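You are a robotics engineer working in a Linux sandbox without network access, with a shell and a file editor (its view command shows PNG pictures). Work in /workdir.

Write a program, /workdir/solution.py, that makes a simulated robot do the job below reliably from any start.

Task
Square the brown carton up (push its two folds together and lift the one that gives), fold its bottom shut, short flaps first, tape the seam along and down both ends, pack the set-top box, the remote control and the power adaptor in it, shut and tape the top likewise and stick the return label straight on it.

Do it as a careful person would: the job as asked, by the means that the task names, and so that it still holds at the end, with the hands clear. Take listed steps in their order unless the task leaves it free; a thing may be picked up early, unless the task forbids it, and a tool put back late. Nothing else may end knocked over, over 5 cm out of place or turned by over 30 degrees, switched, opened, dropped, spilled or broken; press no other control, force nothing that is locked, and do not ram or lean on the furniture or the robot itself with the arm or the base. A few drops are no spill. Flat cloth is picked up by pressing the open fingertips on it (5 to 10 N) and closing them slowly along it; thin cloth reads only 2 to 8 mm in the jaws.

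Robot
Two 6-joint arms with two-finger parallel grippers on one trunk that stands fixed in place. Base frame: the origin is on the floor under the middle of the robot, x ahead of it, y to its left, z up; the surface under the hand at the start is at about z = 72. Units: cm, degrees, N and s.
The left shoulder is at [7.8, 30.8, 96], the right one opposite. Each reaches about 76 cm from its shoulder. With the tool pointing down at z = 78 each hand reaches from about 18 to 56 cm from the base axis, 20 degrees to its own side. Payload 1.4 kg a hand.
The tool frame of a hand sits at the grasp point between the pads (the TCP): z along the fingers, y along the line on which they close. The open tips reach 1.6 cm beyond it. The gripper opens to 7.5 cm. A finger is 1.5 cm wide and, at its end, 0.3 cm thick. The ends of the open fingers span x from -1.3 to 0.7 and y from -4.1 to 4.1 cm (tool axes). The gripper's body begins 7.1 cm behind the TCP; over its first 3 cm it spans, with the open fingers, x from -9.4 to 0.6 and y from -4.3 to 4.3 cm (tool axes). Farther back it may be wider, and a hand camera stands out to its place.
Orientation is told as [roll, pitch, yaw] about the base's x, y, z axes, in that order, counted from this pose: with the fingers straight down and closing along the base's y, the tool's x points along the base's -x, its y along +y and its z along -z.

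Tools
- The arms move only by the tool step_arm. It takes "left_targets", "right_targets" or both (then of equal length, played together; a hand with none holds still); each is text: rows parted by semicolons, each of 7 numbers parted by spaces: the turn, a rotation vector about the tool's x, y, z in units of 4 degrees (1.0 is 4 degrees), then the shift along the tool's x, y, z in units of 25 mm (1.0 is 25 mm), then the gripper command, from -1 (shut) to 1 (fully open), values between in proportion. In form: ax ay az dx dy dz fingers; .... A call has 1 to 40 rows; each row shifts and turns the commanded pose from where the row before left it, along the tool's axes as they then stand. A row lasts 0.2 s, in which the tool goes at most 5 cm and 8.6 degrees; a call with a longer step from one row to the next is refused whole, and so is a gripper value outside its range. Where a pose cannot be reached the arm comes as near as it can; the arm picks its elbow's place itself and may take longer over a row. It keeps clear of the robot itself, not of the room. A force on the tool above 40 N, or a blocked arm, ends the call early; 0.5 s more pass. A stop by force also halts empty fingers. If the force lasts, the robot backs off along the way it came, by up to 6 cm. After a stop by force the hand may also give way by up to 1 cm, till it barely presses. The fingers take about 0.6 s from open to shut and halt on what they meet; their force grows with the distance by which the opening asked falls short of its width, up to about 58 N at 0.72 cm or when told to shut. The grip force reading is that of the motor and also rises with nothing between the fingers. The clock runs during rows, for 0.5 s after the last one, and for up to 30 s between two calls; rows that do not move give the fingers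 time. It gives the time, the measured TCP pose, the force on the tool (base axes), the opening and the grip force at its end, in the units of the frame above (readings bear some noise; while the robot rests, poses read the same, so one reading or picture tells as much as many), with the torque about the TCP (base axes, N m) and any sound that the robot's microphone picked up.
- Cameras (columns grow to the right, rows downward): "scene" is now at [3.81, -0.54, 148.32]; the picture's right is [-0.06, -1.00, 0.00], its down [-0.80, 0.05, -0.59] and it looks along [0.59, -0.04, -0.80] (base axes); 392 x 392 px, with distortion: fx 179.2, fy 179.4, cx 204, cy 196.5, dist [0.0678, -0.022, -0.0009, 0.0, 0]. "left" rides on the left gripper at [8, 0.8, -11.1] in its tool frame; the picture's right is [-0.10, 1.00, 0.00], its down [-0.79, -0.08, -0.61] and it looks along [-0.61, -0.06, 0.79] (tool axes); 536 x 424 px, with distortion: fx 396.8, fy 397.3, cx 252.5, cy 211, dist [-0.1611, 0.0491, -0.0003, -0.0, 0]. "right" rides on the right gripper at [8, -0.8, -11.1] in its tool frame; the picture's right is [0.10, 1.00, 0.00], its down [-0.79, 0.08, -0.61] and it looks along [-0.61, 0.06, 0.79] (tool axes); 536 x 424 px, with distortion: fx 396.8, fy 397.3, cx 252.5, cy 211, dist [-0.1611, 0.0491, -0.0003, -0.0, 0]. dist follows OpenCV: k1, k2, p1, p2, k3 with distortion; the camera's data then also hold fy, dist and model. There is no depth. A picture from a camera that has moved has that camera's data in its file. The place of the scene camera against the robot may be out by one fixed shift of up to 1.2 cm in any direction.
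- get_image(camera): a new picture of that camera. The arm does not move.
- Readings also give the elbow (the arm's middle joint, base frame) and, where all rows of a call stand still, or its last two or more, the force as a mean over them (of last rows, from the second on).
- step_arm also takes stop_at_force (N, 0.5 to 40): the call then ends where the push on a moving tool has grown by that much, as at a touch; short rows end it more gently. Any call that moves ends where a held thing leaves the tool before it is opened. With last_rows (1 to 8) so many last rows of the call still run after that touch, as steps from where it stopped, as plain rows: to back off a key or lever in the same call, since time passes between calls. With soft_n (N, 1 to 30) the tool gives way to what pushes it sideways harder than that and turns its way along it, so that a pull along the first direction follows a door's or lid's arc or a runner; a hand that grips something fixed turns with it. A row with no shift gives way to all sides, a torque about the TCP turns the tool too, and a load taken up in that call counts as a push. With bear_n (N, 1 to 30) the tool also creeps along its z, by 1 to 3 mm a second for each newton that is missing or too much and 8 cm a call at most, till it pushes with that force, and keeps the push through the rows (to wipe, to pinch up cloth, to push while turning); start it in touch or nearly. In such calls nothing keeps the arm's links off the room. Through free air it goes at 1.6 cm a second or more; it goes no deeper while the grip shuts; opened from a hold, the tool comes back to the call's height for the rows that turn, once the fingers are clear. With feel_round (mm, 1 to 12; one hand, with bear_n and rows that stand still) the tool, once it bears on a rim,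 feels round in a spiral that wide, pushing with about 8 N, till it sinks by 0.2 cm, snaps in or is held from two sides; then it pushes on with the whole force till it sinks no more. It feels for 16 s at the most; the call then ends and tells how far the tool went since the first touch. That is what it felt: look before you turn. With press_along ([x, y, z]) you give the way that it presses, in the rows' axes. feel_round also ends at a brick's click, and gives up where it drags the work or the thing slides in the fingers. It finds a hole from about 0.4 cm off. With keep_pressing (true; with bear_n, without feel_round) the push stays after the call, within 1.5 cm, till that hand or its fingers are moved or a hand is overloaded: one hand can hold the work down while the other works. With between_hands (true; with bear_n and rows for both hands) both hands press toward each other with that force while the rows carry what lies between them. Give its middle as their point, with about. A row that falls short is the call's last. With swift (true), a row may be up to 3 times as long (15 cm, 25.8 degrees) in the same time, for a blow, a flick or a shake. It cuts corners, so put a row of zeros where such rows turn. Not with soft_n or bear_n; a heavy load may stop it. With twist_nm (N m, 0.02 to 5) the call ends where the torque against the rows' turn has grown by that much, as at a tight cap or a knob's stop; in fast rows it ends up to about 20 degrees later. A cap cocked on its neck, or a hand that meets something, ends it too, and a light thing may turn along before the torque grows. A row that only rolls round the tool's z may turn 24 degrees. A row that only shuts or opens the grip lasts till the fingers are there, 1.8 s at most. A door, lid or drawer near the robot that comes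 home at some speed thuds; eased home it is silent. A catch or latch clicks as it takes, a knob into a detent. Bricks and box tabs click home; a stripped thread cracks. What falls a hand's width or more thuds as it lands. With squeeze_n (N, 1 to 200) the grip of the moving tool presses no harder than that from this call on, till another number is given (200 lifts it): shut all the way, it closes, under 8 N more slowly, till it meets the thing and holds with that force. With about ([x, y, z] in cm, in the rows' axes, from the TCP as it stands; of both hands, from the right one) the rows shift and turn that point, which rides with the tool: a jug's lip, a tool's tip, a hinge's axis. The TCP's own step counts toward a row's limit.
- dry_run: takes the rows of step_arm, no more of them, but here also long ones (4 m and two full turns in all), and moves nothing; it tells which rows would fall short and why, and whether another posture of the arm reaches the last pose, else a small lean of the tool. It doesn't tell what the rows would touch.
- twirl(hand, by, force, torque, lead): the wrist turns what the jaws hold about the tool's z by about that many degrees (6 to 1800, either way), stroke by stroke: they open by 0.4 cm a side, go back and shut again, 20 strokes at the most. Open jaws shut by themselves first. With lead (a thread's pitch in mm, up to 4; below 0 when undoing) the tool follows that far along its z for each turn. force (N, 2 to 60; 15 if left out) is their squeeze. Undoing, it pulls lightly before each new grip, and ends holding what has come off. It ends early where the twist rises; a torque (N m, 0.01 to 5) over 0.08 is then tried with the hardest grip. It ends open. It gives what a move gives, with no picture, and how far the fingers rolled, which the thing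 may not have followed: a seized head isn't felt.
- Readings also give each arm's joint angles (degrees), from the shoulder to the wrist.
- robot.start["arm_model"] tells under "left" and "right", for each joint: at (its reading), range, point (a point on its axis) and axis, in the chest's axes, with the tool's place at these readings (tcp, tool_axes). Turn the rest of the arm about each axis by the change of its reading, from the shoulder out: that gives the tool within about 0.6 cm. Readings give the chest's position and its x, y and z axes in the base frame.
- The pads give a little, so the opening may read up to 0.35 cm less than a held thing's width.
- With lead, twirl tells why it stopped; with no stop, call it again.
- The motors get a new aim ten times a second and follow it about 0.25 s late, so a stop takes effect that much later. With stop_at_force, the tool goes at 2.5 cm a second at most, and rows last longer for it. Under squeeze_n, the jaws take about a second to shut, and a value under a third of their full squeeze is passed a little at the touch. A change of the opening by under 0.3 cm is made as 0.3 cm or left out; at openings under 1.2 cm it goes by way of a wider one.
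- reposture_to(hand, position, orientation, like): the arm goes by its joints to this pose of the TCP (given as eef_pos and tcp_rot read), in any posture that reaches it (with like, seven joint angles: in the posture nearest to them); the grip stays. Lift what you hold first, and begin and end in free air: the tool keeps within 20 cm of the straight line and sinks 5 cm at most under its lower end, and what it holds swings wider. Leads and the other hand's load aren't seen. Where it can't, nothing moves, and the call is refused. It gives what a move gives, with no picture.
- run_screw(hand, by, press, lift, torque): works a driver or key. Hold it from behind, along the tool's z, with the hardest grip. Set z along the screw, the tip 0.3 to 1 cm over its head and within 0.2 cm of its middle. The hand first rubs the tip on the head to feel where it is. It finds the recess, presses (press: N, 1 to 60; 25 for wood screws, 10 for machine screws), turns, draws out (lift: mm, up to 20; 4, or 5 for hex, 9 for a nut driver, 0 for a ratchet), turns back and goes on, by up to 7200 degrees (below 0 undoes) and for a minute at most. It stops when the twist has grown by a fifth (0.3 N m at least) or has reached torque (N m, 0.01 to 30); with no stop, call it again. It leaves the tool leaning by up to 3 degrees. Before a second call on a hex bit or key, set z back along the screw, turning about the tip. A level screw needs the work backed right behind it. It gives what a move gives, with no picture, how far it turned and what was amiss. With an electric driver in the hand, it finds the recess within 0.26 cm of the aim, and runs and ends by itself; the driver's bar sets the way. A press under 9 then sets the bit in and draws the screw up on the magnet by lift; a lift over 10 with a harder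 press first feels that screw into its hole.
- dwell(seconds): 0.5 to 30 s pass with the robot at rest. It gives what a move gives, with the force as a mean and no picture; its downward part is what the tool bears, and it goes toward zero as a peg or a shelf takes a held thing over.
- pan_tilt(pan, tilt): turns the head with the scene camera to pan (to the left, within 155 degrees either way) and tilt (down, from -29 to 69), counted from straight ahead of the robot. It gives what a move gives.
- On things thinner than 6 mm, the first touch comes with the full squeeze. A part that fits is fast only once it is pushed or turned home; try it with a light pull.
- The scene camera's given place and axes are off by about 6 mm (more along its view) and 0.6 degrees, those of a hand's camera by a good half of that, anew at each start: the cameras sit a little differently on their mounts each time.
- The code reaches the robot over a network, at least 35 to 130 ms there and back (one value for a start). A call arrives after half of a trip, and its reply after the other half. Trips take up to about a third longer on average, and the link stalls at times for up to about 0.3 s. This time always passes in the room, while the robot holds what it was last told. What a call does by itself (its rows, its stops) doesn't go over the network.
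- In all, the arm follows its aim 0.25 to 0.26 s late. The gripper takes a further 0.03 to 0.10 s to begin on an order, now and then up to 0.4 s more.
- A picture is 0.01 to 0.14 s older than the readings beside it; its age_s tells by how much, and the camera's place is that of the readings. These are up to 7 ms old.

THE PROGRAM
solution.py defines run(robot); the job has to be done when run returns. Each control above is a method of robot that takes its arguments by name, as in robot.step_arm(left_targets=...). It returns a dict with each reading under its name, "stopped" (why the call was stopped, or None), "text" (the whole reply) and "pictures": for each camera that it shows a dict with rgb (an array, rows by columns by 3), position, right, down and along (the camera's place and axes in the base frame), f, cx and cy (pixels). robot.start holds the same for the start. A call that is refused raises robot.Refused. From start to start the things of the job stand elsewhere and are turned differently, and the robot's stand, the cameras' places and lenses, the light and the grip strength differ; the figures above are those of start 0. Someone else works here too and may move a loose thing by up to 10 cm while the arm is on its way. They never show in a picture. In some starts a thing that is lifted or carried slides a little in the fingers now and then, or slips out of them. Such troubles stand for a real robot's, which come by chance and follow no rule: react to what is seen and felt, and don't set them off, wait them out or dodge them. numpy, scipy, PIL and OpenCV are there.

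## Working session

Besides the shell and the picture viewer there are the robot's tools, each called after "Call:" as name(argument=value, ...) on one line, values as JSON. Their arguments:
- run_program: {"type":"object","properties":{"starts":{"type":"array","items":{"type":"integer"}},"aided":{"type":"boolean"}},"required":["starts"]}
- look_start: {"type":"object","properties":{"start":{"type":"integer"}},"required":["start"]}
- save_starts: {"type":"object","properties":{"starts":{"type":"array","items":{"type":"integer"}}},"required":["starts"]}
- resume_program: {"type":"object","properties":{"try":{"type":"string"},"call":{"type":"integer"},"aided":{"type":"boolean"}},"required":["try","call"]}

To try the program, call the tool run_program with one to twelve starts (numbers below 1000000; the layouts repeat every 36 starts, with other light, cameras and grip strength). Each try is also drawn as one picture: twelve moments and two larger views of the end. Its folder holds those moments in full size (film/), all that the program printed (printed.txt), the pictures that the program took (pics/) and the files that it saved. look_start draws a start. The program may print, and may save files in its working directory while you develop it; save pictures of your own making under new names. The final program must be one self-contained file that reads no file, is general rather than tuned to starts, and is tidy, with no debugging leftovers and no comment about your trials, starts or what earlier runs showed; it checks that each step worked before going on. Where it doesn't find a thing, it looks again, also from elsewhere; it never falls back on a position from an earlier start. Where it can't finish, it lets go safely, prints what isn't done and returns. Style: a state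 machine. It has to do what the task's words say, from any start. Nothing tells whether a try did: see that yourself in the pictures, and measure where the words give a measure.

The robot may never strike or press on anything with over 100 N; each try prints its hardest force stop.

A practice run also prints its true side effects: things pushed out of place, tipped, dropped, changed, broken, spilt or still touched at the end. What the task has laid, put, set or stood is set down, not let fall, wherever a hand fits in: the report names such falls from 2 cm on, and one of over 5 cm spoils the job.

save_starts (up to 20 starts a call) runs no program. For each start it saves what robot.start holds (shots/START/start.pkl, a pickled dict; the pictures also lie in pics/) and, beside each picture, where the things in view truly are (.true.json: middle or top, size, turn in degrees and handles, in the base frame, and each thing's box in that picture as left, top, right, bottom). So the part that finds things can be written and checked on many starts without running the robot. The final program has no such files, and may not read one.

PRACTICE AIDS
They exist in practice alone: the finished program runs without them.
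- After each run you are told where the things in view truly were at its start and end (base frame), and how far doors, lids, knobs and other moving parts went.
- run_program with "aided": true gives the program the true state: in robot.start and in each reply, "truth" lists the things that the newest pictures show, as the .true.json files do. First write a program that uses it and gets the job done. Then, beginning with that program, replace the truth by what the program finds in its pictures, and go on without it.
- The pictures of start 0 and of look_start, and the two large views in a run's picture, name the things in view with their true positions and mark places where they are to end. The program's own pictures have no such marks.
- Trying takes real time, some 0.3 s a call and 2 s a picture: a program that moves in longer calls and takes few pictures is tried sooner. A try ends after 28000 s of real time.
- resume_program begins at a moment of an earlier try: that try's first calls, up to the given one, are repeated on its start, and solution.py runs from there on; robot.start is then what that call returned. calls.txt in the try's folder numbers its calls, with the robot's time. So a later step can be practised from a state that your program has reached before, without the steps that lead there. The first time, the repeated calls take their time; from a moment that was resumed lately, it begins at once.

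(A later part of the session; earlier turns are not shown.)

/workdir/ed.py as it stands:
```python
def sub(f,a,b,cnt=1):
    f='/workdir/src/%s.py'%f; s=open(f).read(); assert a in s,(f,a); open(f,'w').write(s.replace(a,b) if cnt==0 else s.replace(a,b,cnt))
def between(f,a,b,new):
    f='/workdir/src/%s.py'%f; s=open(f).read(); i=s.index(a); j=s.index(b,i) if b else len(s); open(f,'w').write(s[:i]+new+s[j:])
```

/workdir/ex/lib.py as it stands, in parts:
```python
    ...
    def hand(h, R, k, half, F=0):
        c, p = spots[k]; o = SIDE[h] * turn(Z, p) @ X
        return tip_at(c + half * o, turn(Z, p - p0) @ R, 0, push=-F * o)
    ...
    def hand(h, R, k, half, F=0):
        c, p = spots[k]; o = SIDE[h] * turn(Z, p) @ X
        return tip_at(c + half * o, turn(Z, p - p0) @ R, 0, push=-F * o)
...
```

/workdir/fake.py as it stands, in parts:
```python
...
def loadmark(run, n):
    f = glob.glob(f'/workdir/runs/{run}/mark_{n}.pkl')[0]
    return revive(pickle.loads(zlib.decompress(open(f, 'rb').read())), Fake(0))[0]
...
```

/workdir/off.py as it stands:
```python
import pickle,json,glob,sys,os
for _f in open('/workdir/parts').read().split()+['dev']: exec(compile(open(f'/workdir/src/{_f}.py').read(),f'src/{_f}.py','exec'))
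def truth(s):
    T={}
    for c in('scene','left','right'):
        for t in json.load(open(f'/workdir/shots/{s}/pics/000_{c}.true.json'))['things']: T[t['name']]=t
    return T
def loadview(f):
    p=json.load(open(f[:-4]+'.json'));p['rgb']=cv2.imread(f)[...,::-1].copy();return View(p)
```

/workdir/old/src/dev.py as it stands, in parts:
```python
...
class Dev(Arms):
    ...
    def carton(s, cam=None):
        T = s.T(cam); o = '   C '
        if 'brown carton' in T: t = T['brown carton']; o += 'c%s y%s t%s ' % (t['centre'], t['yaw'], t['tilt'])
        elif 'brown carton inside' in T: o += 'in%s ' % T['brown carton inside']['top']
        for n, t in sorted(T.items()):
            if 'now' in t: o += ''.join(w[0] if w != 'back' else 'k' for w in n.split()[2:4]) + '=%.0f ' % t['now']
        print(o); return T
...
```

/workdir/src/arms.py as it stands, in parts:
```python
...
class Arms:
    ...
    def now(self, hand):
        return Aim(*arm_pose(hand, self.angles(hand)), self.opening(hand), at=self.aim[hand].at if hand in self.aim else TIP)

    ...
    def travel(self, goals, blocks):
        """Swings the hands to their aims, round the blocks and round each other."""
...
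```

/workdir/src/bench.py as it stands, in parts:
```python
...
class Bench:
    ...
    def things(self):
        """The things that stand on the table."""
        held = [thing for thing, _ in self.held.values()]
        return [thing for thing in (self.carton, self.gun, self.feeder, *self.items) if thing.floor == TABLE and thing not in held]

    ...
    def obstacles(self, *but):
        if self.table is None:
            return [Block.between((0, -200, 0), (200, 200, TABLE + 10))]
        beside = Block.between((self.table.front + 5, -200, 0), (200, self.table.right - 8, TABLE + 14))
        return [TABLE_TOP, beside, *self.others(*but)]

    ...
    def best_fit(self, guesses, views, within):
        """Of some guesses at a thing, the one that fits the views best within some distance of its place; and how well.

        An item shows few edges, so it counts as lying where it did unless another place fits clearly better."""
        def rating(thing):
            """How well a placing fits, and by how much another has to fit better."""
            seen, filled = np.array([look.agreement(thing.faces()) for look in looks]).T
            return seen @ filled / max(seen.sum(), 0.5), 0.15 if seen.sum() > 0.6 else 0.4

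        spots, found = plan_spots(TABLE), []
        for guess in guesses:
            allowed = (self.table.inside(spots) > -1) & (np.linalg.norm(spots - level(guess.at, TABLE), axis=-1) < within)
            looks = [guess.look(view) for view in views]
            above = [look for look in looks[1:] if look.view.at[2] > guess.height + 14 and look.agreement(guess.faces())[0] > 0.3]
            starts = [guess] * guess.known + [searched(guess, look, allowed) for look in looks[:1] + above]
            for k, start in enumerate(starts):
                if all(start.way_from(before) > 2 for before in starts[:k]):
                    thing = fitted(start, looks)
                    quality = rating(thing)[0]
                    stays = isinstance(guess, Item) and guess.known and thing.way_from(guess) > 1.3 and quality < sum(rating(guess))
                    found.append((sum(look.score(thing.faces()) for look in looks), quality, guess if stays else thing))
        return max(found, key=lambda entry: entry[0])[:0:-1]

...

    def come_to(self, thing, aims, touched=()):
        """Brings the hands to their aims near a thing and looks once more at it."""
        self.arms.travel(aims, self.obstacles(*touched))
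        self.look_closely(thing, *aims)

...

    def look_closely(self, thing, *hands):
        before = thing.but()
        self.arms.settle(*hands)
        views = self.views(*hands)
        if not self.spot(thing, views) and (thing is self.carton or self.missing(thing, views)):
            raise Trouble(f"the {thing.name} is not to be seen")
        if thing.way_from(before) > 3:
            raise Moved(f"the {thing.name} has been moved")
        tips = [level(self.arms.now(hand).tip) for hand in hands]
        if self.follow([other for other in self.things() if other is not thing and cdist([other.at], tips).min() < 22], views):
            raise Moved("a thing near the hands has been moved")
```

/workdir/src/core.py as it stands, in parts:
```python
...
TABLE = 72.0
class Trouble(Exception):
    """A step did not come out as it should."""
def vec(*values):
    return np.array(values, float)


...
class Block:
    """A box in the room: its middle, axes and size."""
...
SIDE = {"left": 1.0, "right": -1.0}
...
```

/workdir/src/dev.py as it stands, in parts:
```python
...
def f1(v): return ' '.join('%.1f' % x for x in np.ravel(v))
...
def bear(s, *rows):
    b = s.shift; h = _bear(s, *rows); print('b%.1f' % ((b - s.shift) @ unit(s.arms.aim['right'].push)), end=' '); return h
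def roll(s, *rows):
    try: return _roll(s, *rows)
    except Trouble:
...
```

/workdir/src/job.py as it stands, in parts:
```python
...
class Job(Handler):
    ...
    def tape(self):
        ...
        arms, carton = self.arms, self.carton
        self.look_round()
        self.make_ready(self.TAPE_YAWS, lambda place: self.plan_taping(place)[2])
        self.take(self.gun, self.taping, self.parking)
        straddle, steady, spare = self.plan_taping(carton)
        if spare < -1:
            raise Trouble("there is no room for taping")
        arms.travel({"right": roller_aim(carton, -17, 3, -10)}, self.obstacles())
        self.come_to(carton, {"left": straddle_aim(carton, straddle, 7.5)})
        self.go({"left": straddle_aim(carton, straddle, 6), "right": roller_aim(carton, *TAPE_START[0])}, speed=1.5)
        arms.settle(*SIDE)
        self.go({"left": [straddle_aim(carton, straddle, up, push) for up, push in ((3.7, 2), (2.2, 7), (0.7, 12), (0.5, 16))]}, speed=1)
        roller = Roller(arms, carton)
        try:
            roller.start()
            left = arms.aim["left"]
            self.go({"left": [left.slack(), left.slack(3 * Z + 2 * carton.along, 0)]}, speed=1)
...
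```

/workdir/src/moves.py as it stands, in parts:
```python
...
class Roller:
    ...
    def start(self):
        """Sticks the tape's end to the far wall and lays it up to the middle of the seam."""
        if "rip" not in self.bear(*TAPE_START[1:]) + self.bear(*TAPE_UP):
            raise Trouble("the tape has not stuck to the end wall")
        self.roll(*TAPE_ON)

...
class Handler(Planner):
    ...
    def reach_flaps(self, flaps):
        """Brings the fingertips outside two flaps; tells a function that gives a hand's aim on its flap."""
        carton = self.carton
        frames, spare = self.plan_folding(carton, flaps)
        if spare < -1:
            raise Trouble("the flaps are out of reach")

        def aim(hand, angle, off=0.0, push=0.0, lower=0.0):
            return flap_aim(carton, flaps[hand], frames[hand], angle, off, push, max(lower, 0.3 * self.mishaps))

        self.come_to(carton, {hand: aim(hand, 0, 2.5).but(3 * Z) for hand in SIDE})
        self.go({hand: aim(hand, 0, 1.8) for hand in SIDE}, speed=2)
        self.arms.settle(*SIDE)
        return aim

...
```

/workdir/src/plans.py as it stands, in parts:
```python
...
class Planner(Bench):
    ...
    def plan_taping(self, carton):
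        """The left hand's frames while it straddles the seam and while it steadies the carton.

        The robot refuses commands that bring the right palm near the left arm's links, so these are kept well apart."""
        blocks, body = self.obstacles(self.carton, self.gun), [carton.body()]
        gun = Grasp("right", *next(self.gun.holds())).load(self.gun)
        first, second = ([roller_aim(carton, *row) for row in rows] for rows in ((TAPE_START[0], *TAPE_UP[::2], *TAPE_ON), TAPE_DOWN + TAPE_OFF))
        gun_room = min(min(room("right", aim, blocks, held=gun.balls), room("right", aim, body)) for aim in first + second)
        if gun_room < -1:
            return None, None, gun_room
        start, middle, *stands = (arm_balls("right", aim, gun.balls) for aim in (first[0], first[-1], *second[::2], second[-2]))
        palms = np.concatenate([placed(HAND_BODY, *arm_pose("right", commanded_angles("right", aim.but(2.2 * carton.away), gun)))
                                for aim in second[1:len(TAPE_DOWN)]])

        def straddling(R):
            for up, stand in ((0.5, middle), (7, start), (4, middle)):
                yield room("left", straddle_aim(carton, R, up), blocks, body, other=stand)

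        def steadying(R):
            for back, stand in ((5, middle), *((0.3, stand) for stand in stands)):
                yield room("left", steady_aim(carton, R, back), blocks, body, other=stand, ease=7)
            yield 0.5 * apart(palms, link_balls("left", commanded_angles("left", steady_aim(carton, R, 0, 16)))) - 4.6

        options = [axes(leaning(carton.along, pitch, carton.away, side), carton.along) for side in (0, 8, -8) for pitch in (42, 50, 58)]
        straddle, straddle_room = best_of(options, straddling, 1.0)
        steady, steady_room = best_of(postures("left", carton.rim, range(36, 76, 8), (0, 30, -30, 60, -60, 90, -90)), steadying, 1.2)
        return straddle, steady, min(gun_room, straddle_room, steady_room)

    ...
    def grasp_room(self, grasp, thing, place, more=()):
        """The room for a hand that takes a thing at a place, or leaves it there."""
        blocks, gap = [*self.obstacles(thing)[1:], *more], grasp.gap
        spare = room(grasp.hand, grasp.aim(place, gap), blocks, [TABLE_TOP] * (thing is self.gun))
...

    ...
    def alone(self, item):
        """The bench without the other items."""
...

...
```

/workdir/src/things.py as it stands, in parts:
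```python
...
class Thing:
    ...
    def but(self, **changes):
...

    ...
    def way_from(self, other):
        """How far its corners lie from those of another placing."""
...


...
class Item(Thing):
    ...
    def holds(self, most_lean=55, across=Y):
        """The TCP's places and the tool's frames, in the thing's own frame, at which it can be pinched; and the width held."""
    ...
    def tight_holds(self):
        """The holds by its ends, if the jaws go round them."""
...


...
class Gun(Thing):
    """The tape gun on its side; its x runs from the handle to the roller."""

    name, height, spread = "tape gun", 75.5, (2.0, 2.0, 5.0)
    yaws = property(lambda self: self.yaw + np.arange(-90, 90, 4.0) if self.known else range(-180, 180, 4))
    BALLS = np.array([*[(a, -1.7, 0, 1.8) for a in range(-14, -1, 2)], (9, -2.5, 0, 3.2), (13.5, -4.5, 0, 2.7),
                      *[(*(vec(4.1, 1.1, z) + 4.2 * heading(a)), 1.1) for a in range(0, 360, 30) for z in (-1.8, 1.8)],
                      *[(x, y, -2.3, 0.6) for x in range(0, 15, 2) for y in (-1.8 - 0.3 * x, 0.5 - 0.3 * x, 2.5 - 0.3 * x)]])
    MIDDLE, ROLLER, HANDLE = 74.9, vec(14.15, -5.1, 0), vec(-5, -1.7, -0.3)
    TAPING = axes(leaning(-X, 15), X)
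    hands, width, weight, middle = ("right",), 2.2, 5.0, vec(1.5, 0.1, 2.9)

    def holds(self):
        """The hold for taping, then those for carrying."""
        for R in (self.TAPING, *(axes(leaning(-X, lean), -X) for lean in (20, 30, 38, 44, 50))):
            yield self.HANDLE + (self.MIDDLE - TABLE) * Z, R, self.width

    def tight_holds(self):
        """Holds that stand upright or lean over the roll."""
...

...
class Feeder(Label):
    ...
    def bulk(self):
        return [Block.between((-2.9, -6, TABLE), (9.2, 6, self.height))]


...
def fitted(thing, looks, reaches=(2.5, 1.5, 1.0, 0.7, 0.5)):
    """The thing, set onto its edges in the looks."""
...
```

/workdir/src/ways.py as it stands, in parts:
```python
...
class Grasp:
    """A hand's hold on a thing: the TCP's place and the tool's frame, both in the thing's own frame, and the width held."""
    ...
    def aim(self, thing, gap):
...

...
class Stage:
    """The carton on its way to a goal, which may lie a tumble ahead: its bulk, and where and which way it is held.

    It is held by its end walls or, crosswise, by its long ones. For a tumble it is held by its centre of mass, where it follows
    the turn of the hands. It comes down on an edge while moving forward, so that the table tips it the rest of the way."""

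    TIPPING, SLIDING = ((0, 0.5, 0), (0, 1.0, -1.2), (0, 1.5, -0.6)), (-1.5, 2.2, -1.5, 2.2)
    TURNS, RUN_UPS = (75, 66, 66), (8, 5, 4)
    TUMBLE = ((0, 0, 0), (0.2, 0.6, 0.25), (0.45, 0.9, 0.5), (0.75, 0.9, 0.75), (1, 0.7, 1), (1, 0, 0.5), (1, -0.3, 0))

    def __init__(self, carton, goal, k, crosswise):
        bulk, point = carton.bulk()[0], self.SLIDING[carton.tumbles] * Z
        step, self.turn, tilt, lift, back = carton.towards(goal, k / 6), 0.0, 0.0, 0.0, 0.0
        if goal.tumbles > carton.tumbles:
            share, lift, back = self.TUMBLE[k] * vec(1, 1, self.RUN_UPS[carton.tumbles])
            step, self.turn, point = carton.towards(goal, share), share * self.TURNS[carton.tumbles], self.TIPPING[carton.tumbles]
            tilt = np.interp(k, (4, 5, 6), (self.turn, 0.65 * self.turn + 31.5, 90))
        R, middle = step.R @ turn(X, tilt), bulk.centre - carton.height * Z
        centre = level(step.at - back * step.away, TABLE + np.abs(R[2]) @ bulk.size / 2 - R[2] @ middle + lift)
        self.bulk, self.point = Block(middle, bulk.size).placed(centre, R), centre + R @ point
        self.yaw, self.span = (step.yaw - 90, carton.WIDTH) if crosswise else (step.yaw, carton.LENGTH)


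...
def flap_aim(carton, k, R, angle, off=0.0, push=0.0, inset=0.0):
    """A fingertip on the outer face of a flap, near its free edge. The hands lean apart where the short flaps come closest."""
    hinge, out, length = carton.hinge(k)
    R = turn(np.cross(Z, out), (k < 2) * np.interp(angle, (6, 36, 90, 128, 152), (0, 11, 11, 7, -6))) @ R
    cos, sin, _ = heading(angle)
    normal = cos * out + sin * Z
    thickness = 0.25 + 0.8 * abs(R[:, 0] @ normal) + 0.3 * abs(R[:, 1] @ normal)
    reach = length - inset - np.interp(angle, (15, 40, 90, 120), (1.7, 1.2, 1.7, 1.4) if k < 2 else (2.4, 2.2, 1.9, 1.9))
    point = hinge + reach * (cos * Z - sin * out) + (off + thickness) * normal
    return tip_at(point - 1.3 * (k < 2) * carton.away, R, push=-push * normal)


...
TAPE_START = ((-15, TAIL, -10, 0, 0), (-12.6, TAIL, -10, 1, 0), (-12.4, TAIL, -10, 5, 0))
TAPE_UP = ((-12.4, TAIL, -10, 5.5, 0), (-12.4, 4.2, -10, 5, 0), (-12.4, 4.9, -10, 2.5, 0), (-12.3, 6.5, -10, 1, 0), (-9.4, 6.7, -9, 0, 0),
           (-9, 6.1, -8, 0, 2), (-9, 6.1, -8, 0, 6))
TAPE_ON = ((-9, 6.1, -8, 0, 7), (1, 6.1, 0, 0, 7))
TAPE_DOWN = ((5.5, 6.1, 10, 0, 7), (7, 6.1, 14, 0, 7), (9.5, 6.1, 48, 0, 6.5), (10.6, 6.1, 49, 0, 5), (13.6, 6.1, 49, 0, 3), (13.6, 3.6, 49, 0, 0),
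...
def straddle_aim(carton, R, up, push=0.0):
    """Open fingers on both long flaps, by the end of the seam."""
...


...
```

View /workdir/v/a.png

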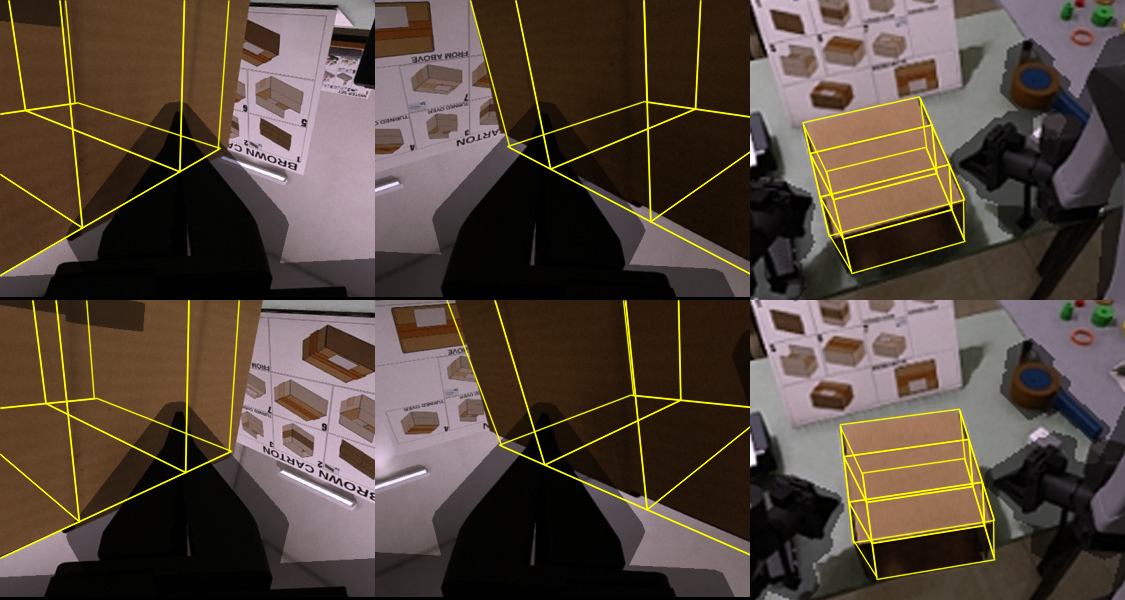

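```bash
cd /workdir && cat > /tmp/e.py <<'E'
from ed import *
sub('things','74.9, vec(14.15, -5.1, 0), vec(-5, -1.7, -0.3)','74.9, vec(14.9, -5.1, 0), vec(-4.5, -1.7, -0.3)')
sub('things','''        return [Block.between((-2.9, -6, TABLE), (9.2, 6, self.height))]''','''        label = Block.between((-6, -4, self.height - 1.5), (5, 4, self.height + 1))
        return [Block.between((-2.9, -6, TABLE), (9.2, 6, self.height)), *[label] * self.shows]''')
sub('bench','''        An item shows few edges, so it counts as lying where it did unless another place fits clearly better."""''','''        An item shows few edges, so it counts as lying where it did unless another place fits clearly better.
        A hand's camera has the last word on the gun, whose handle has to lie exactly in that hand."""''')
sub('bench','''                    thing = fitted(start, looks)
''','''                    thing = fitted(start, looks)
                    if isinstance(thing, Gun) and len(looks) > 1:
                        thing = fitted(thing, looks[1:])
''')
sub('bench','''    def come_to(self, thing, aims, touched=()):
        """Brings the hands to their aims near a thing and looks once more at it."""
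        self.arms.travel(aims, self.obstacles(*touched))
        self.look_closely(thing, *aims)''','''    def come_to(self, thing, aims, leeway=3.0):
        """Brings the hands to their aims near a thing and looks once more at it."""
        self.arms.travel(aims, self.obstacles())
        self.look_closely(thing, *aims, leeway=leeway)''')
sub('bench','def look_closely(self, thing, *hands):','def look_closely(self, thing, *hands, leeway=3.0):')
sub('bench','if thing.way_from(before) > 3:\n            raise Moved','if thing.way_from(before) > leeway:\n            raise Moved')
sub('job','self.come_to(carton, {"left": straddle_aim(carton, straddle, 7.5)})','self.come_to(carton, {"left": straddle_aim(carton, straddle, 7.5)}, leeway=5)')
sub('moves','''        self.come_to(carton, {hand: aim(hand, 0, 2.5).but(3 * Z) for hand in SIDE})''','''        self.come_to(carton, {hand: aim(hand, 0, 2.5).but(3 * Z) for hand in SIDE}, leeway=3.8)''')
sub('ways','(0, 11, 11, 7, -6)','(0, 11, 11, 4, -6)')
sub('ways','''(-12.3, 6.5, -10, 1, 0), (-9.4, 6.7, -9, 0, 0),
           (-9, 6.1, -8, 0, 2), (-9, 6.1, -8, 0, 6))
''','''(-12.3, 6.7, -10, 1, 0), (-9.7, 6.9, -9, 0, 0))
TAPE_OVER = ((-9, 6.1, -8, 0, 2), (-9, 6.1, -8, 0, 6))
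''')
sub('plans','*TAPE_UP[::2], *TAPE_ON)','*TAPE_UP[::2], TAPE_OVER[1], *TAPE_ON)')
sub('moves','''        if "rip" not in self.bear(*TAPE_START[1:]) + self.bear(*TAPE_UP):
            raise Trouble("the tape has not stuck to the end wall")
''','''        heard = self.bear(*TAPE_START[1:]) + self.roll(*TAPE_UP)
        for _ in range(3):
            if (self.aim(TAPE_UP[-1]).point - self.arms.now("right").point) @ self.carton.along < 1.8:
                break
            self.shift = self.shift + 0.8 * Z
            heard += self.roll(TAPE_UP[-1])
        if "rip" not in heard + self.bear(*TAPE_OVER):
            raise Trouble("the tape has not stuck to the end wall")
''')
sub('moves','"""Sticks the tape\'s end to the far wall and lays it up to the middle of the seam."""','"""Sticks the tape\'s end to the far wall, climbs till the roller is over the edge, and goes on to the middle of the seam."""')
# tumble retries
sub('ways','''share * self.TURNS[carton.tumbles], self.TIPPING[carton.tumbles]
''','''share * self.TURNS[carton.tumbles], self.TIPPING[carton.tumbles]
            point, lift = point + carton.balks * vec(0, 0.8, -0.6), lift * (1 + 0.6 * carton.balks)
''')
sub('ways','''so that the table tips it the rest of the way."""''','''so that the table tips it the rest of the way.
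    One that has balked is held nearer and lower, where its weight helps, and lifted higher."""''')
E
python - < /tmp/e.py; sed -n '/^class Carton/,/^class Item/p' src/things.py | head -62; cat > t_x.py <<'E'
from fake import *
j=loadmark('166_start17',508); a=j.items[2]; print(f1(a.at),a.yaw,j.table.front,j.table.right,[(t.name,f1(t.at),t.yaw) for t in j.things()])
print([ '%.1f'%j.grasp_room(Grasp('right',*h),a,a) for h in a.holds()])
print([ '%.1f'%j.alone(a).grasp_room(Grasp('right',*h),a,a) for h in a.tight_holds()])
for n in (96,130,144,146,215):
    k=loadmark('166_start17',n); a=k.items[2]; print(n,f1(a.at),'%.0f'%a.yaw,'%.1f'%max(k.grasp_room(Grasp('right',*h),a,a) for h in a.holds()))
E
OMP_NUM_THREADS=1 python t_x.py
```

```text
class Carton(Card):
    """The squared carton. Its x runs along the seams; each tumble takes it a quarter turn away from the robot.

    The flaps of the end that is up, or comes up next, are told in the order -x, +x, near, far: 0 is open, 90 shut."""

    LENGTH, WIDTH, DEPTH, SHORT_FLAP, LONG_FLAP = 22.6, 15.8, 9.6, 7.1, 7.6
    MIDDLES = (79.8, 84.45, 79.8, 77.15)
    OUTWARD = (-X, X, Y, -Y)

    def __init__(self, at, yaw):
        super().__init__(at, yaw)
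        self.tumbles, self.skew, self.flaps, self.spread = 0, 0.0, np.zeros(4), (2.0, 2.0, 6.0, 12.0)

    yaws = property(lambda self: self.yaw + np.arange(-40, 41, 5.0))
    height = property(lambda self: self.MIDDLES[self.tumbles])
    footing = property(lambda self: (7.0, 10.0, 14.0, 9.5)[self.tumbles])
    centre = property(lambda self: level(self.at, self.height))
    rim = property(lambda self: self.centre + self.DEPTH / 2 * Z)
    taped = property(lambda self: self.tumbles > 1 or self.flaps.min() == 90)
    along = property(lambda self: heading(self.yaw))
    away = property(lambda self: heading(self.yaw - 90))

    def shifted(self, numbers):
        other = super().shifted(numbers)
        if len(numbers) > 3 and self.tumbles < 2 and not self.flaps.any():
            other.skew = self.skew + numbers[3]
        return other

    def tumbled(self):
        return self.but(tumbles=self.tumbles + 1, skew=0.0 if self.taped else self.skew, flaps=np.zeros(4))

    def outline(self):
        half, faces = vec(self.LENGTH, self.WIDTH, self.DEPTH) / 2, []
        for k, out in enumerate(self.OUTWARD):
            edge, side = half * out, half * np.cross(Z, out)
            faces.append([edge - side - half * Z, edge + side - half * Z, edge + side + half * Z, edge - side + half * Z])
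            for up, angle in ((Z, self.flaps[k]), (-Z, 0 if self.tumbles < 2 else 90)):
                cos, sin, _ = heading(angle)
                hinge, flap = edge + half * up + 0.2 * sin * up, (self.SHORT_FLAP if k < 2 else self.LONG_FLAP) * (cos * up - sin * out)
                faces.append([hinge - side, hinge + side, hinge + side + flap, hinge - side + flap])
        (cos, sin, _), lying = heading(self.skew), 1 - self.tumbles % 2
        faces = np.array(faces) @ np.array([X, (-sin, cos, 0), Z]) @ turn(X, -90 * lying).T
        return faces + (self.height - lying * half[1] * (1 - cos)) * Z

    def bulk(self):
        corners = self.outline().reshape(-1, 3)
        return [Block.between(corners.min(0), corners.max(0))]

    def top_pixels(self, view):
        """Rows of pixels along the carton's top: three in its middle and two to each side."""
        block = self.blocks()[0]
        return view.project(block.centre + np.array([[(x, y, block.size[2] / 2) for x in range(-8, 9, 2)]
                                                     for y in (-1, 0, 1, -5, -4, 4, 5)]) @ block.R.T)

    def taped_share(self, view):
        warmth = sample(view.warmth, self.top_pixels(view))
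        return np.mean(np.median(warmth[:3], 0) - np.median(warmth[3:]) > 0.17)

    def top_in(self, view):
        """What a view shows on top of the carton: an "open" mouth, a "taped" seam or "plain" card."""
        if np.percentile(sample(view.light, self.top_pixels(view)), 20) < 0.3:
            return "open"
45.4 -14.9 0.0 -94.64928858356396 24.0 -77.4 [('carton', '43.2 -14.5 0.0', np.float64(86.59925296614203)), ('tape gun', '50.0 -67.0 0.0', np.float64(-105.51568249609986)), ('label feeder', '60.8 1.1 0.0', np.float64(-2.893404902756817)), ('power adaptor', '45.4 -14.9 0.0', np.float64(-94.64928858356396))]
['-7.6', '-7.6', '-7.6', '-7.6', '-7.6', '-7.6', '-7.6', '-7.6', '-7.5', '-4.3', '-7.7', '-7.2', '-4.3', '-5.9', '-7.5', '-6.8', '-6.6', '-7.3', '-6.9', '-6.4', '-8.3', '-8.6', '-8.0', '-7.9', '-8.1', '-7.9', '-7.9', '-8.0', '-8.1', '-7.8', '-7.9', '-3.7', '-7.9', '-7.7', '-6.3', '-5.1', '-7.8', '-7.4', '-7.4', '-7.1', '-7.8', '-6.8', '-9.4', '-9.2', '-7.7', '-7.6', '-7.6', '-7.6', '-7.8', '-7.7', '-7.6', '-7.6', '-7.7', '-4.8', '-7.6', '-7.3', '-7.7', '-6.6', '-7.3', '-6.3', '-5.9', '-8.2', '-6.8', '-6.1', '-7.3', '-9.7']
['-7.0', '-10.2', '-8.0', '-9.7', '-6.1', '-10.7', '-7.7', '-9.5', '-5.6', '-11.5', '-7.6', '-9.6', '-10.7', '-12.3', '-7.8', '-10.0', '-13.9', '-12.9', '-8.0', '-10.6', '-16.5', '-13.4']
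96 52.1 -4.1 0.0 4 1.9
130 28.5 -72.0 0.0 -15 1.7
144 28.5 -72.0 0.0 -15 1.7
146 28.5 -72.0 0.0 -15 1.7
215 28.5 -72.0 0.0 -15 1.7
```

```bash
cd /workdir && cat parts && wc -l src/*.py && cat mk.sh && cat src/job.py
```

```text
core body arms cam things eyes bench ways plans moves job
   188 src/arms.py
   156 src/bench.py
   132 src/body.py
   208 src/cam.py
   238 src/core.py
   147 src/dev.py
   124 src/eyes.py
   378 src/job.py
   360 src/moves.py
   250 src/plans.py
   360 src/things.py
   191 src/ways.py
  2732 total
#!/bin/bash
# mk.sh 'python lines' [runs/DIR:call ...]
(for f in $(cat parts) dev; do cat src/$f.py; done; [ -f ex/cur.py ] && cat ex/cur.py; echo "$1") > solution.py; shift
for m in "$@"; do d=$(ls -d runs/${m%%:*}); n=${m##*:}; t=$(grep "^$n " $d/calls.txt | cut -d" " -f2); echo "RESUME.append(($t, $n, '$(base64 -w0 $d/mark_$n.pkl)'))" >> solution.py; done
python -c "import ast;ast.parse(open('solution.py').read())"


# ---------------------------------------------------------------- the job

class Job(Handler):
    """Each state does one step, checks it and returns the next state."""

    WORK_YAWS, TAPE_YAWS, LABEL_YAWS = (95, 85, 105), (136, 130, 142, 124), (130, 115, 145, 100)
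    FOLD_HEIGHTS = (0.96, 0.9, 0.78, 1.02, 0.85, 0.68)
    MOST_VISITS = {"make_room": 16, "square": 12, "tumble": 12, "pack": 14}

    def __init__(self, robot):
        super().__init__(robot)
        self.visits, self.mishaps = collections.Counter(), 0

    def survey(self):
        self.rest()
        self.arms.reply = self.arms.robot.pan_tilt(pan=-18, tilt=58)
        views = self.views()
        self.table = Table(views[0])
        for thing in self.things():
            self.locate(thing, views)
        flat = self.eyes.calibrate(self.carton, self.obstacles() + [Block.between((0, -200, 0), (200, 200, TABLE + 8))])
        if flat is None:
            raise Trouble("the cameras do not agree")
        self.carton, views = flat, self.views()
        self.table = Table(views[0])
        for thing in self.things()[1:]:
            self.locate(thing, views)
        self.taping = [Grasp("right", *next(self.gun.holds()))]
        self.parking = vec(self.table.front + 22, self.table.right, 0)
        return self.stow_gun

    def shift_gun(self, wanted, ideal):
        self.rest()
        self.look_round()
        plan = self.plan_relay(self.gun, wanted, ideal)
        while plan is None and self.clear_area(self.gun):
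            plan = self.plan_relay(self.gun, wanted, ideal)
        if plan is None:
            raise Trouble("the tape gun is out of reach")
        self.pick(self.gun, plan[0])
        self.gun_home = self.gun_home or self.gun.but()
        self.put("right", plan[1])

    def stow_gun(self):
        """Lays the gun far back at the table's right end, out of the way of the flat carton."""
        self.shift_gun([Grasp("right", *hold) for hold in self.gun.holds()], vec(80, self.table.right - 10, 0))
        return self.make_room

    def fetch_gun(self):
        """Lays the gun ready, turned so that it can be taken for taping."""
        self.shift_gun(self.taping, self.parking)
        self.rest()
        return self.fold_short

    def make_room(self):
        """Drags the flat carton to where both hands get at its folds."""
        self.rest()
        self.look_round()
        flat = self.carton
        ideal = flat.but(at=vec(max(43, self.table.front + 12), min(-20, self.table.left - 46), 0), yaw=-90)
        if self.bring_out(ideal):
            return self.make_room

        def cost(place):
            return 0.5 * abs(place.at[0] - 43) + 0.3 * abs(place.at[1] + 21) + 0.3 * abs(place.yaw + 90)

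        def spares(place):
            yield 2.5 + min(self.space(flat, flat.towards(place, k / 6)) for k in range(1, 6))
            yield self.plan_squaring(place)[1]

        goal, spare = best_of(self.places(flat, np.arange(37, 56, 3), np.arange(-42, -12, 2), (-90, -82, -98), cost, 1), spares, 1.9)
        if self.plan_squaring(flat)[1] > np.clip(spare - 1, 0.2, 0.6) and (goal is None or cost(flat) < cost(goal) + 4):
            return self.square
        if spare < 0.9 and self.clear_area(ideal):
            return self.make_room
        if goal is None:
            raise Trouble("there is no room to square the carton up")
        goal = flat.towards(goal, min(1, 50 / abs(goal.yaw - flat.yaw + 1e-6)))
        pairs = [{"left": vec(-x, -y, 0), "right": vec(x, y, 0)} for x, y in ((15, 0), (14, -8), (14, 8), (11, 0), (9, -8), (9, 8), (0, -9), (0, 9))]
        pairs, way = pairs[self.mishaps:] + pairs[:self.mishaps], flat.way_from(goal)
        self.drag(flat, goal, best_of(pairs, lambda points: [self.plan_drag(flat, goal, points)[1]], 1.0)[0], push=6)
        self.look_round()
        if flat.way_from(goal) > 0.7 * way:
            raise Trouble("the carton has not followed the fingers")
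        return self.make_room

    def square(self):
        """Pushes the folds together, lifts the one that gives and bends the walls past square, as they spring back.

        The carton opens only under a push right at its creases, so each try takes the fold at another height."""
        arms, flat = self.arms, self.carton
        self.look_round()
        pitch, spare = self.plan_squaring(flat)
        if spare < 0:
            return self.make_room
        raised = dict.fromkeys(SIDE, 0.0)

        def stop(angle, push=0.0, down=0.0, off=0.0, up=0.0):
            return {hand: squaring_aim(hand, flat, pitch[hand], angle, push, down).but((raised[hand] + up) * Z - SIDE[hand] * off * heading(flat.yaw))
                    for hand in SIDE}

        def squeeze(*rows):
            self.through([stop(*row) for row in rows], speed=1, hold=1)
            if arms.lag("left") + arms.lag("right") < -3:
                raise Trouble("a finger has slipped off its fold")
            return norm(arms.now("left").tip - arms.now("right").tip)

        self.come_to(flat, stop(2, off=1.3, up=5))
        along = heading(flat.yaw)
        self.go(stop(2, off=1.3, up=1.3), speed=2)
        arms.settle(*SIDE)
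        self.go({hand: aim.but((TABLE - 0.1 - aim.tip[2]) * Z, push=-2.5 * Z) for hand, aim in stop(2, off=1.3).items()}, speed=0.7, hold=1)
        raised = {hand: arms.now(hand).tip[2] - TABLE - 0.2 for hand in SIDE}
        if max(map(abs, raised.values())) > 0.9:
            raise Trouble("a finger has come down on something")
        height = arms.now("right").tip[2] + self.FOLD_HEIGHTS[self.visits["square"] % len(self.FOLD_HEIGHTS)]
        flat.at = flat.at - 1.3 * along
        self.go({"right": [stop(2, off=off, up=-0.3)["right"] for off in (2.6, -0.2)]}, speed=0.7)
        for _ in range(6):
            self.go({"right": [stop(2, off=off)["right"] for off in (0.6, 0.6, -0.2)]}, speed=0.5)
            error = arms.now("right").tip[2] - height
            if abs(error) < 0.08:
                break
            raised["right"] -= 0.8 * error
        squeeze((2, 3), (2, 8))
        span = squeeze((2, 12))
        if squeeze((3, 17), (9, 17), (20, 14), (36, 12)) > span - 0.9:
            squeeze((20, 10), (2, 8), (2, 2))
            raise Trouble("the fold does not give")
        squeeze((50, 8), (70, 6), (82, 5, 3), (92, 3, 8))
        self.go({"left": [stop(2, off=off, up=up)["left"] for off, up in ((0, 0), (2, 1.5), (13.5, 6))]}, speed=2)
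        self.go({"right": [stop(*row)["right"] for row in ((100, 2, 8), (110, 1, 7), (122, 0, 6), (135, 0, 6), (146, 0, 6))]}, speed=1)
        arms.dwell(15)
        self.go({"right": [stop(angle, off=off, up=off)["right"] for angle, off in ((138, 0), (124, 0.2), (110, 0.7), (97, 1.4), (85, 2.2))]}, speed=1.5)
        squared = Carton(flat.at - 7.5 * along, flat.yaw + 180).but(known=True)
        self.carton = squared.but()
        self.rest()
        self.look_round([squared, flat])
        if isinstance(self.carton, FlatCarton):
            raise Trouble("the carton has fallen flat again")
        return self.tumble

    def tumble(self):
        """Looks how the carton lies, and tips it a quarter turn away from the robot unless the right end is up."""
        carton, before = self.carton, self.carton.but()
        top = carton.top_in(self.look_round())
        if carton.taped:
            tumbles = ("taped", "plain", "open").index(top) + 1
            self.look_round([carton.but(tumbles=tumbles, skew=0.0, flaps=np.full(4, 90.0 * (tumbles == 1)))])
        else:
            self.look_round([before.but(tumbles=int(top == "open"))])
        if carton.tumbles == (3 if carton.taped else 1):
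            return self.pack if carton.taped else self.fetch_gun

        def tumble_room(place):
            return self.plan_clamp(place, place.tumbled())[1]

        def short_room(place):
            return self.plan_folding(place, SHORT_FLAPS)[1]

        next_room = (short_room, tumble_room, self.packing_room)[carton.tumbles]
        goal, _ = self.plan_station(carton.tumbled(), self.WORK_YAWS, next_room)
        if goal is None or self.plan_clamp(carton, goal)[1] < 0.2:
            self.make_ready(self.WORK_YAWS, tumble_room)
            goal, _ = self.plan_station(carton.tumbled(), self.WORK_YAWS, next_room)
        if goal is None:
            raise Trouble("there is no room to turn the carton")
        self.lead(goal)
        return self.tumble

    def fold_short(self):
        self.look_round()
        self.make_ready(self.WORK_YAWS, lambda place: self.plan_folding(place, SHORT_FLAPS)[1])
        bent_before = self.carton.flaps[:2].any()
        return self.fold_long if self.shut_short() or bent_before else self.fold_short

    def fold_long(self):
        """A long flap that will not start down is barred by a short one, which then has to be bent farther."""
        carton = self.carton
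        self.look_round()
        self.make_ready(self.TAPE_YAWS, lambda place: min(self.plan_taping(place)[2], self.plan_folding(place, LONG_FLAPS)[1]))
        went, before = self.shut_long(), carton.but()
        down = carton.roofed_in(self.look_round())
        if down.all() and carton.way_from(before) < 4:
            return self.tape
        print("a long flap does not go down")
        carton.flaps = carton.flaps * (1, 1, *down)
        return self.fold_long if went else self.fold_short

    def tape(self):
        """Runs the gun up one end wall, along the seam and down the other, while the left hand holds the flaps down."""
        arms, carton = self.arms, self.carton
        self.look_round()
        self.make_ready(self.TAPE_YAWS, lambda place: self.plan_taping(place)[2])
        self.take(self.gun, self.taping, self.parking)
        straddle, steady, spare = self.plan_taping(carton)
        if spare < -1:
            raise Trouble("there is no room for taping")
        arms.travel({"right": roller_aim(carton, -17, 3, -10)}, self.obstacles())
        self.come_to(carton, {"left": straddle_aim(carton, straddle, 7.5)}, leeway=5)
        self.go({"left": straddle_aim(carton, straddle, 6), "right": roller_aim(carton, *TAPE_START[0])}, speed=1.5)
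        arms.settle(*SIDE)
        self.go({"left": [straddle_aim(carton, straddle, up, push) for up, push in ((3.7, 2), (2.2, 7), (0.7, 12), (0.5, 16))]}, speed=1)
        roller = Roller(arms, carton)
        try:
            roller.start()
            left = arms.aim["left"]
            self.go({"left": [left.slack(), left.slack(3 * Z + 2 * carton.along, 0)]}, speed=1)
            arms.travel({"left": steady_aim(carton, steady, 5)}, self.obstacles(carton) + [carton.body()])
            roller.roll(TAPE_DOWN[0])
            self.go({"left": steady_aim(carton, steady, 2)}, speed=1.5)
            arms.settle("left")
            self.bear_down("left", steady_aim(carton, steady, 0, 16))
            roller.finish()
        except Trouble:
            roller.tear_off()
            raise
        arms.move({"left": [steady_aim(carton, steady, 0), steady_aim(carton, steady, 5)]}, speed=1)
        arms.move({"right": [roller.aim(row) for row in TAPE_OFF[2:]]}, speed=1.5)
        return self.check_tape

    def check_tape(self):
        """Lays the gun down and looks at the seam."""
        carton = self.carton
        if "right" in self.held:
            self.put("right", self.gun)
        self.rest()
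        view = self.look_round([carton.but(flaps=np.full(4, 90.0)), carton.but()])
        if carton.flaps.min() < 90 or carton.taped_share(view) < 1:
            print("the tape does not run all along the seam")
            return self.tape
        return self.tumble if carton.tumbles == 1 else self.peel

    def packing_room(self, place):
        return min(self.packing_grasps(self.items[0], place)[1] + 0.3, self.plan_folding(place, SHORT_FLAPS)[1])

    def pack(self):
        """Lowers the next item into the carton."""
        arms, carton = self.arms, self.carton
        item = next((item for item in self.items if item.floor == TABLE), None)
        self.rest()
        if item is None:
            return self.fold_short
        self.look_round()
        self.locate(item, self.views())
        self.make_ready(self.WORK_YAWS, self.packing_room)
        hand = self.take(item, self.packing_grasps(item, carton)[0], vec(38, 2, 0))
        grasp = self.held[hand][1]
        place, lean, _ = self.plan_packing(item, grasp, carton)
        self.come_to(carton, {hand: packing_way(grasp, place, carton, lean)[0]})
        self.check_hold(hand)
        place, lean, _ = self.plan_packing(item, grasp, carton)
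        way = packing_way(grasp, place, carton, lean)
        for aim in way[:-1]:
            self.go({hand: aim}, speed=1.5)
            arms.settle(hand, tries=1)
        self.go({hand: way[-1].but(-0.3 * Z)}, speed=0.6)
        self.release(hand, place, item.width + 0.9)
        self.go({hand: packing_way(grasp, place, carton, lean, item.width + 0.9)[-2::-1]}, speed=1.5)
        return self.pack

    def peel(self):
        """Pinches the label's free end and draws it off the feeder."""
        arms, feeder = self.arms, self.feeder
        self.rest()
        self.look_round()
        self.make_ready(self.LABEL_YAWS, lambda place: min(self.plan_labelling(place)[-1], self.home_room(place)))
        self.come_to(feeder, {"left": self.eyes.lookouts("left", feeder.point(0 * X), self.obstacles(), 1, (20, 38), (28, 80))[0]})
        R, *self.laying, spare = self.plan_labelling(self.carton)
        if spare < -0.8:
            raise Trouble("the label is out of reach")
        arms.grip("left", 2.5)
        arms.travel({"left": peeling_aim(feeder, R, 5, 2.5)}, self.obstacles())
        self.check_unmoved(feeder)
        self.go({"left": peeling_aim(feeder, R, 2.5, 2.5)}, speed=1)
        arms.settle("left")
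        for back in (0, 0.6):
            self.go({"left": peeling_aim(feeder, R, back, 2.5)}, speed=0.5)
            arms.settle("left")
            arms.grip("left", 0)
            if arms.opening("left") < 0.2:
                break
            arms.grip("left", 2.5)
        else:
            raise Trouble("the fingers catch the feeder's lip")
        self.go({"left": peeling_aim(feeder, R, 9.5)}, speed=0.7)
        feeder.shows = False
        arms.load["left"] = Load(placed(Block(4.5 * unit(R[:, 2] * (1, 0, 1)), (8, 6, 3)).balls(3), TIP, R.T))
        return self.stick

    def stick(self):
        """Lays the label on the carton, sets it straight, tacks its far end down and lets go of the near one."""
        arms, (laying, across, pressing) = self.arms, self.laying
        hover = label_place(self.carton, across)
        self.come_to(self.carton, {"left": laying_aim(hover, laying, 8), "right": dab_aim(hover, pressing, 5, up=9)})
        place = label_place(self.carton, across)
        self.label, aim, arms.load["left"] = place.but(raised=1.5), place, Load()
        for _ in range(3):
            self.go({"left": laying_aim(aim, laying, 6)}, speed=1)
            arms.settle("left")
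            self.go({"left": [laying_aim(aim, laying, up) for up in (4, 3, 2, 1)]}, speed=0.5)
            if not self.spot(self.label, self.views("right"), within=6):
                self.go({"left": laying_aim(aim, laying, 8)}, speed=1)
                return self.peel
            if abs(self.label.yaw - place.yaw) < 2.5 and abs((self.label.at - place.at) @ self.carton.away) < 0.6:
                break
            self.go({"left": [laying_aim(aim, laying, up) for up in (2, 4, 6)]}, speed=0.7)
            twist = place.yaw - self.label.yaw
            aim = aim.but(at=place.at + turn(Z, twist) @ (aim.at - self.label.at), yaw=aim.yaw + twist)
        self.go({"right": dab_aim(self.label, pressing, 4, up=2)}, speed=1.5)
        arms.settle("right")
        self.go({"right": dabs(self.label, pressing, (4, 2.4, 0.6), (0,))[:-2]}, speed=1)
        self.go({"left": laying_aim(aim, laying, 1, 1.0)}, hold=3)
        self.go({"left": laying_aim(aim, laying, 1.3, 1.0, 3)}, speed=0.4)
        self.go({"left": laying_aim(aim, laying, 5, 1.0, 5), "right": dab_aim(self.label, pressing, 0.6, up=2)}, speed=1)
        self.label.raised = 0.0
        return self.press

    def press(self):
        """Presses the label on all over."""
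        pressing = self.laying[2]
        self.rest("left")
        self.come_to(self.label, {"right": dab_aim(self.label, pressing, 4, up=8)})
        self.go({"right": dab_aim(self.label, pressing, 0, up=2)}, speed=1.5)
        self.go({"right": dabs(self.label, pressing, (0, -1.4, -2.8, -4.2, 1.4, 2.8, 4.2), (0, 2, -2))}, speed=1.2)
        self.go({"right": dab_aim(self.label, pressing, 4, up=8)}, speed=2)
        self.look_closely(self.label, "right")
        if abs(wrap(self.label.yaw - self.carton.yaw, 180)) > 6:
            print("the label sits askew")
        self.label.pressed = True
        self.rest()
        return self.return_gun

    def return_gun(self):
        self.look_round()
        self.make_ready(self.LABEL_YAWS, self.home_room)
        home = self.gun_home
        wanted = [grasp for grasp in (Grasp("right", *hold) for hold in self.gun.holds()) if self.grasp_room(grasp, self.gun, home) > 0.2]
        self.put(self.take(self.gun, wanted, self.parking), home)
        self.gun_home = None
        self.rest()
        return None

    def undone(self):
        """The parts of the job that are still to do."""
        carton, squared = self.carton, isinstance(self.carton, Carton)
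        parts = {"square the carton up": squared, "shut and tape its bottom": squared and carton.taped,
                 **{f"pack the {item.name}": item.floor > TABLE for item in self.items},
                 "shut and tape its top": squared and carton.tumbles == 3 and carton.flaps.min() == 90,
                 "stick the label on": self.label is not None and self.label.pressed, "put the tape gun back": self.gun_home is None}
        return [part for part, done in parts.items() if not done]

    def step(self, state):
        """Runs a state. After trouble the hands let go, and the same state comes again."""
        try:
            following, self.mishaps = state(), 0
            return following
        except Trouble as trouble:
            print(f"{state.__name__}: {trouble}")
            self.mishaps += not isinstance(trouble, Moved)
        try:
            self.let_go()
        except Trouble as trouble:
            print(f"letting go: {trouble}")
        return state

    def run(self, state):
        while state is not None and self.visits[state.__name__] < self.MOST_VISITS.get(state.__name__, 6):
            self.visits[state.__name__] += 1
            state = self.step(state)
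        print("Not done: " + ", ".join(self.undone()) if self.undone() else "The carton is packed, taped and labelled.")


def run(robot):
    job = Job(robot)
    job.run(job.survey)
```

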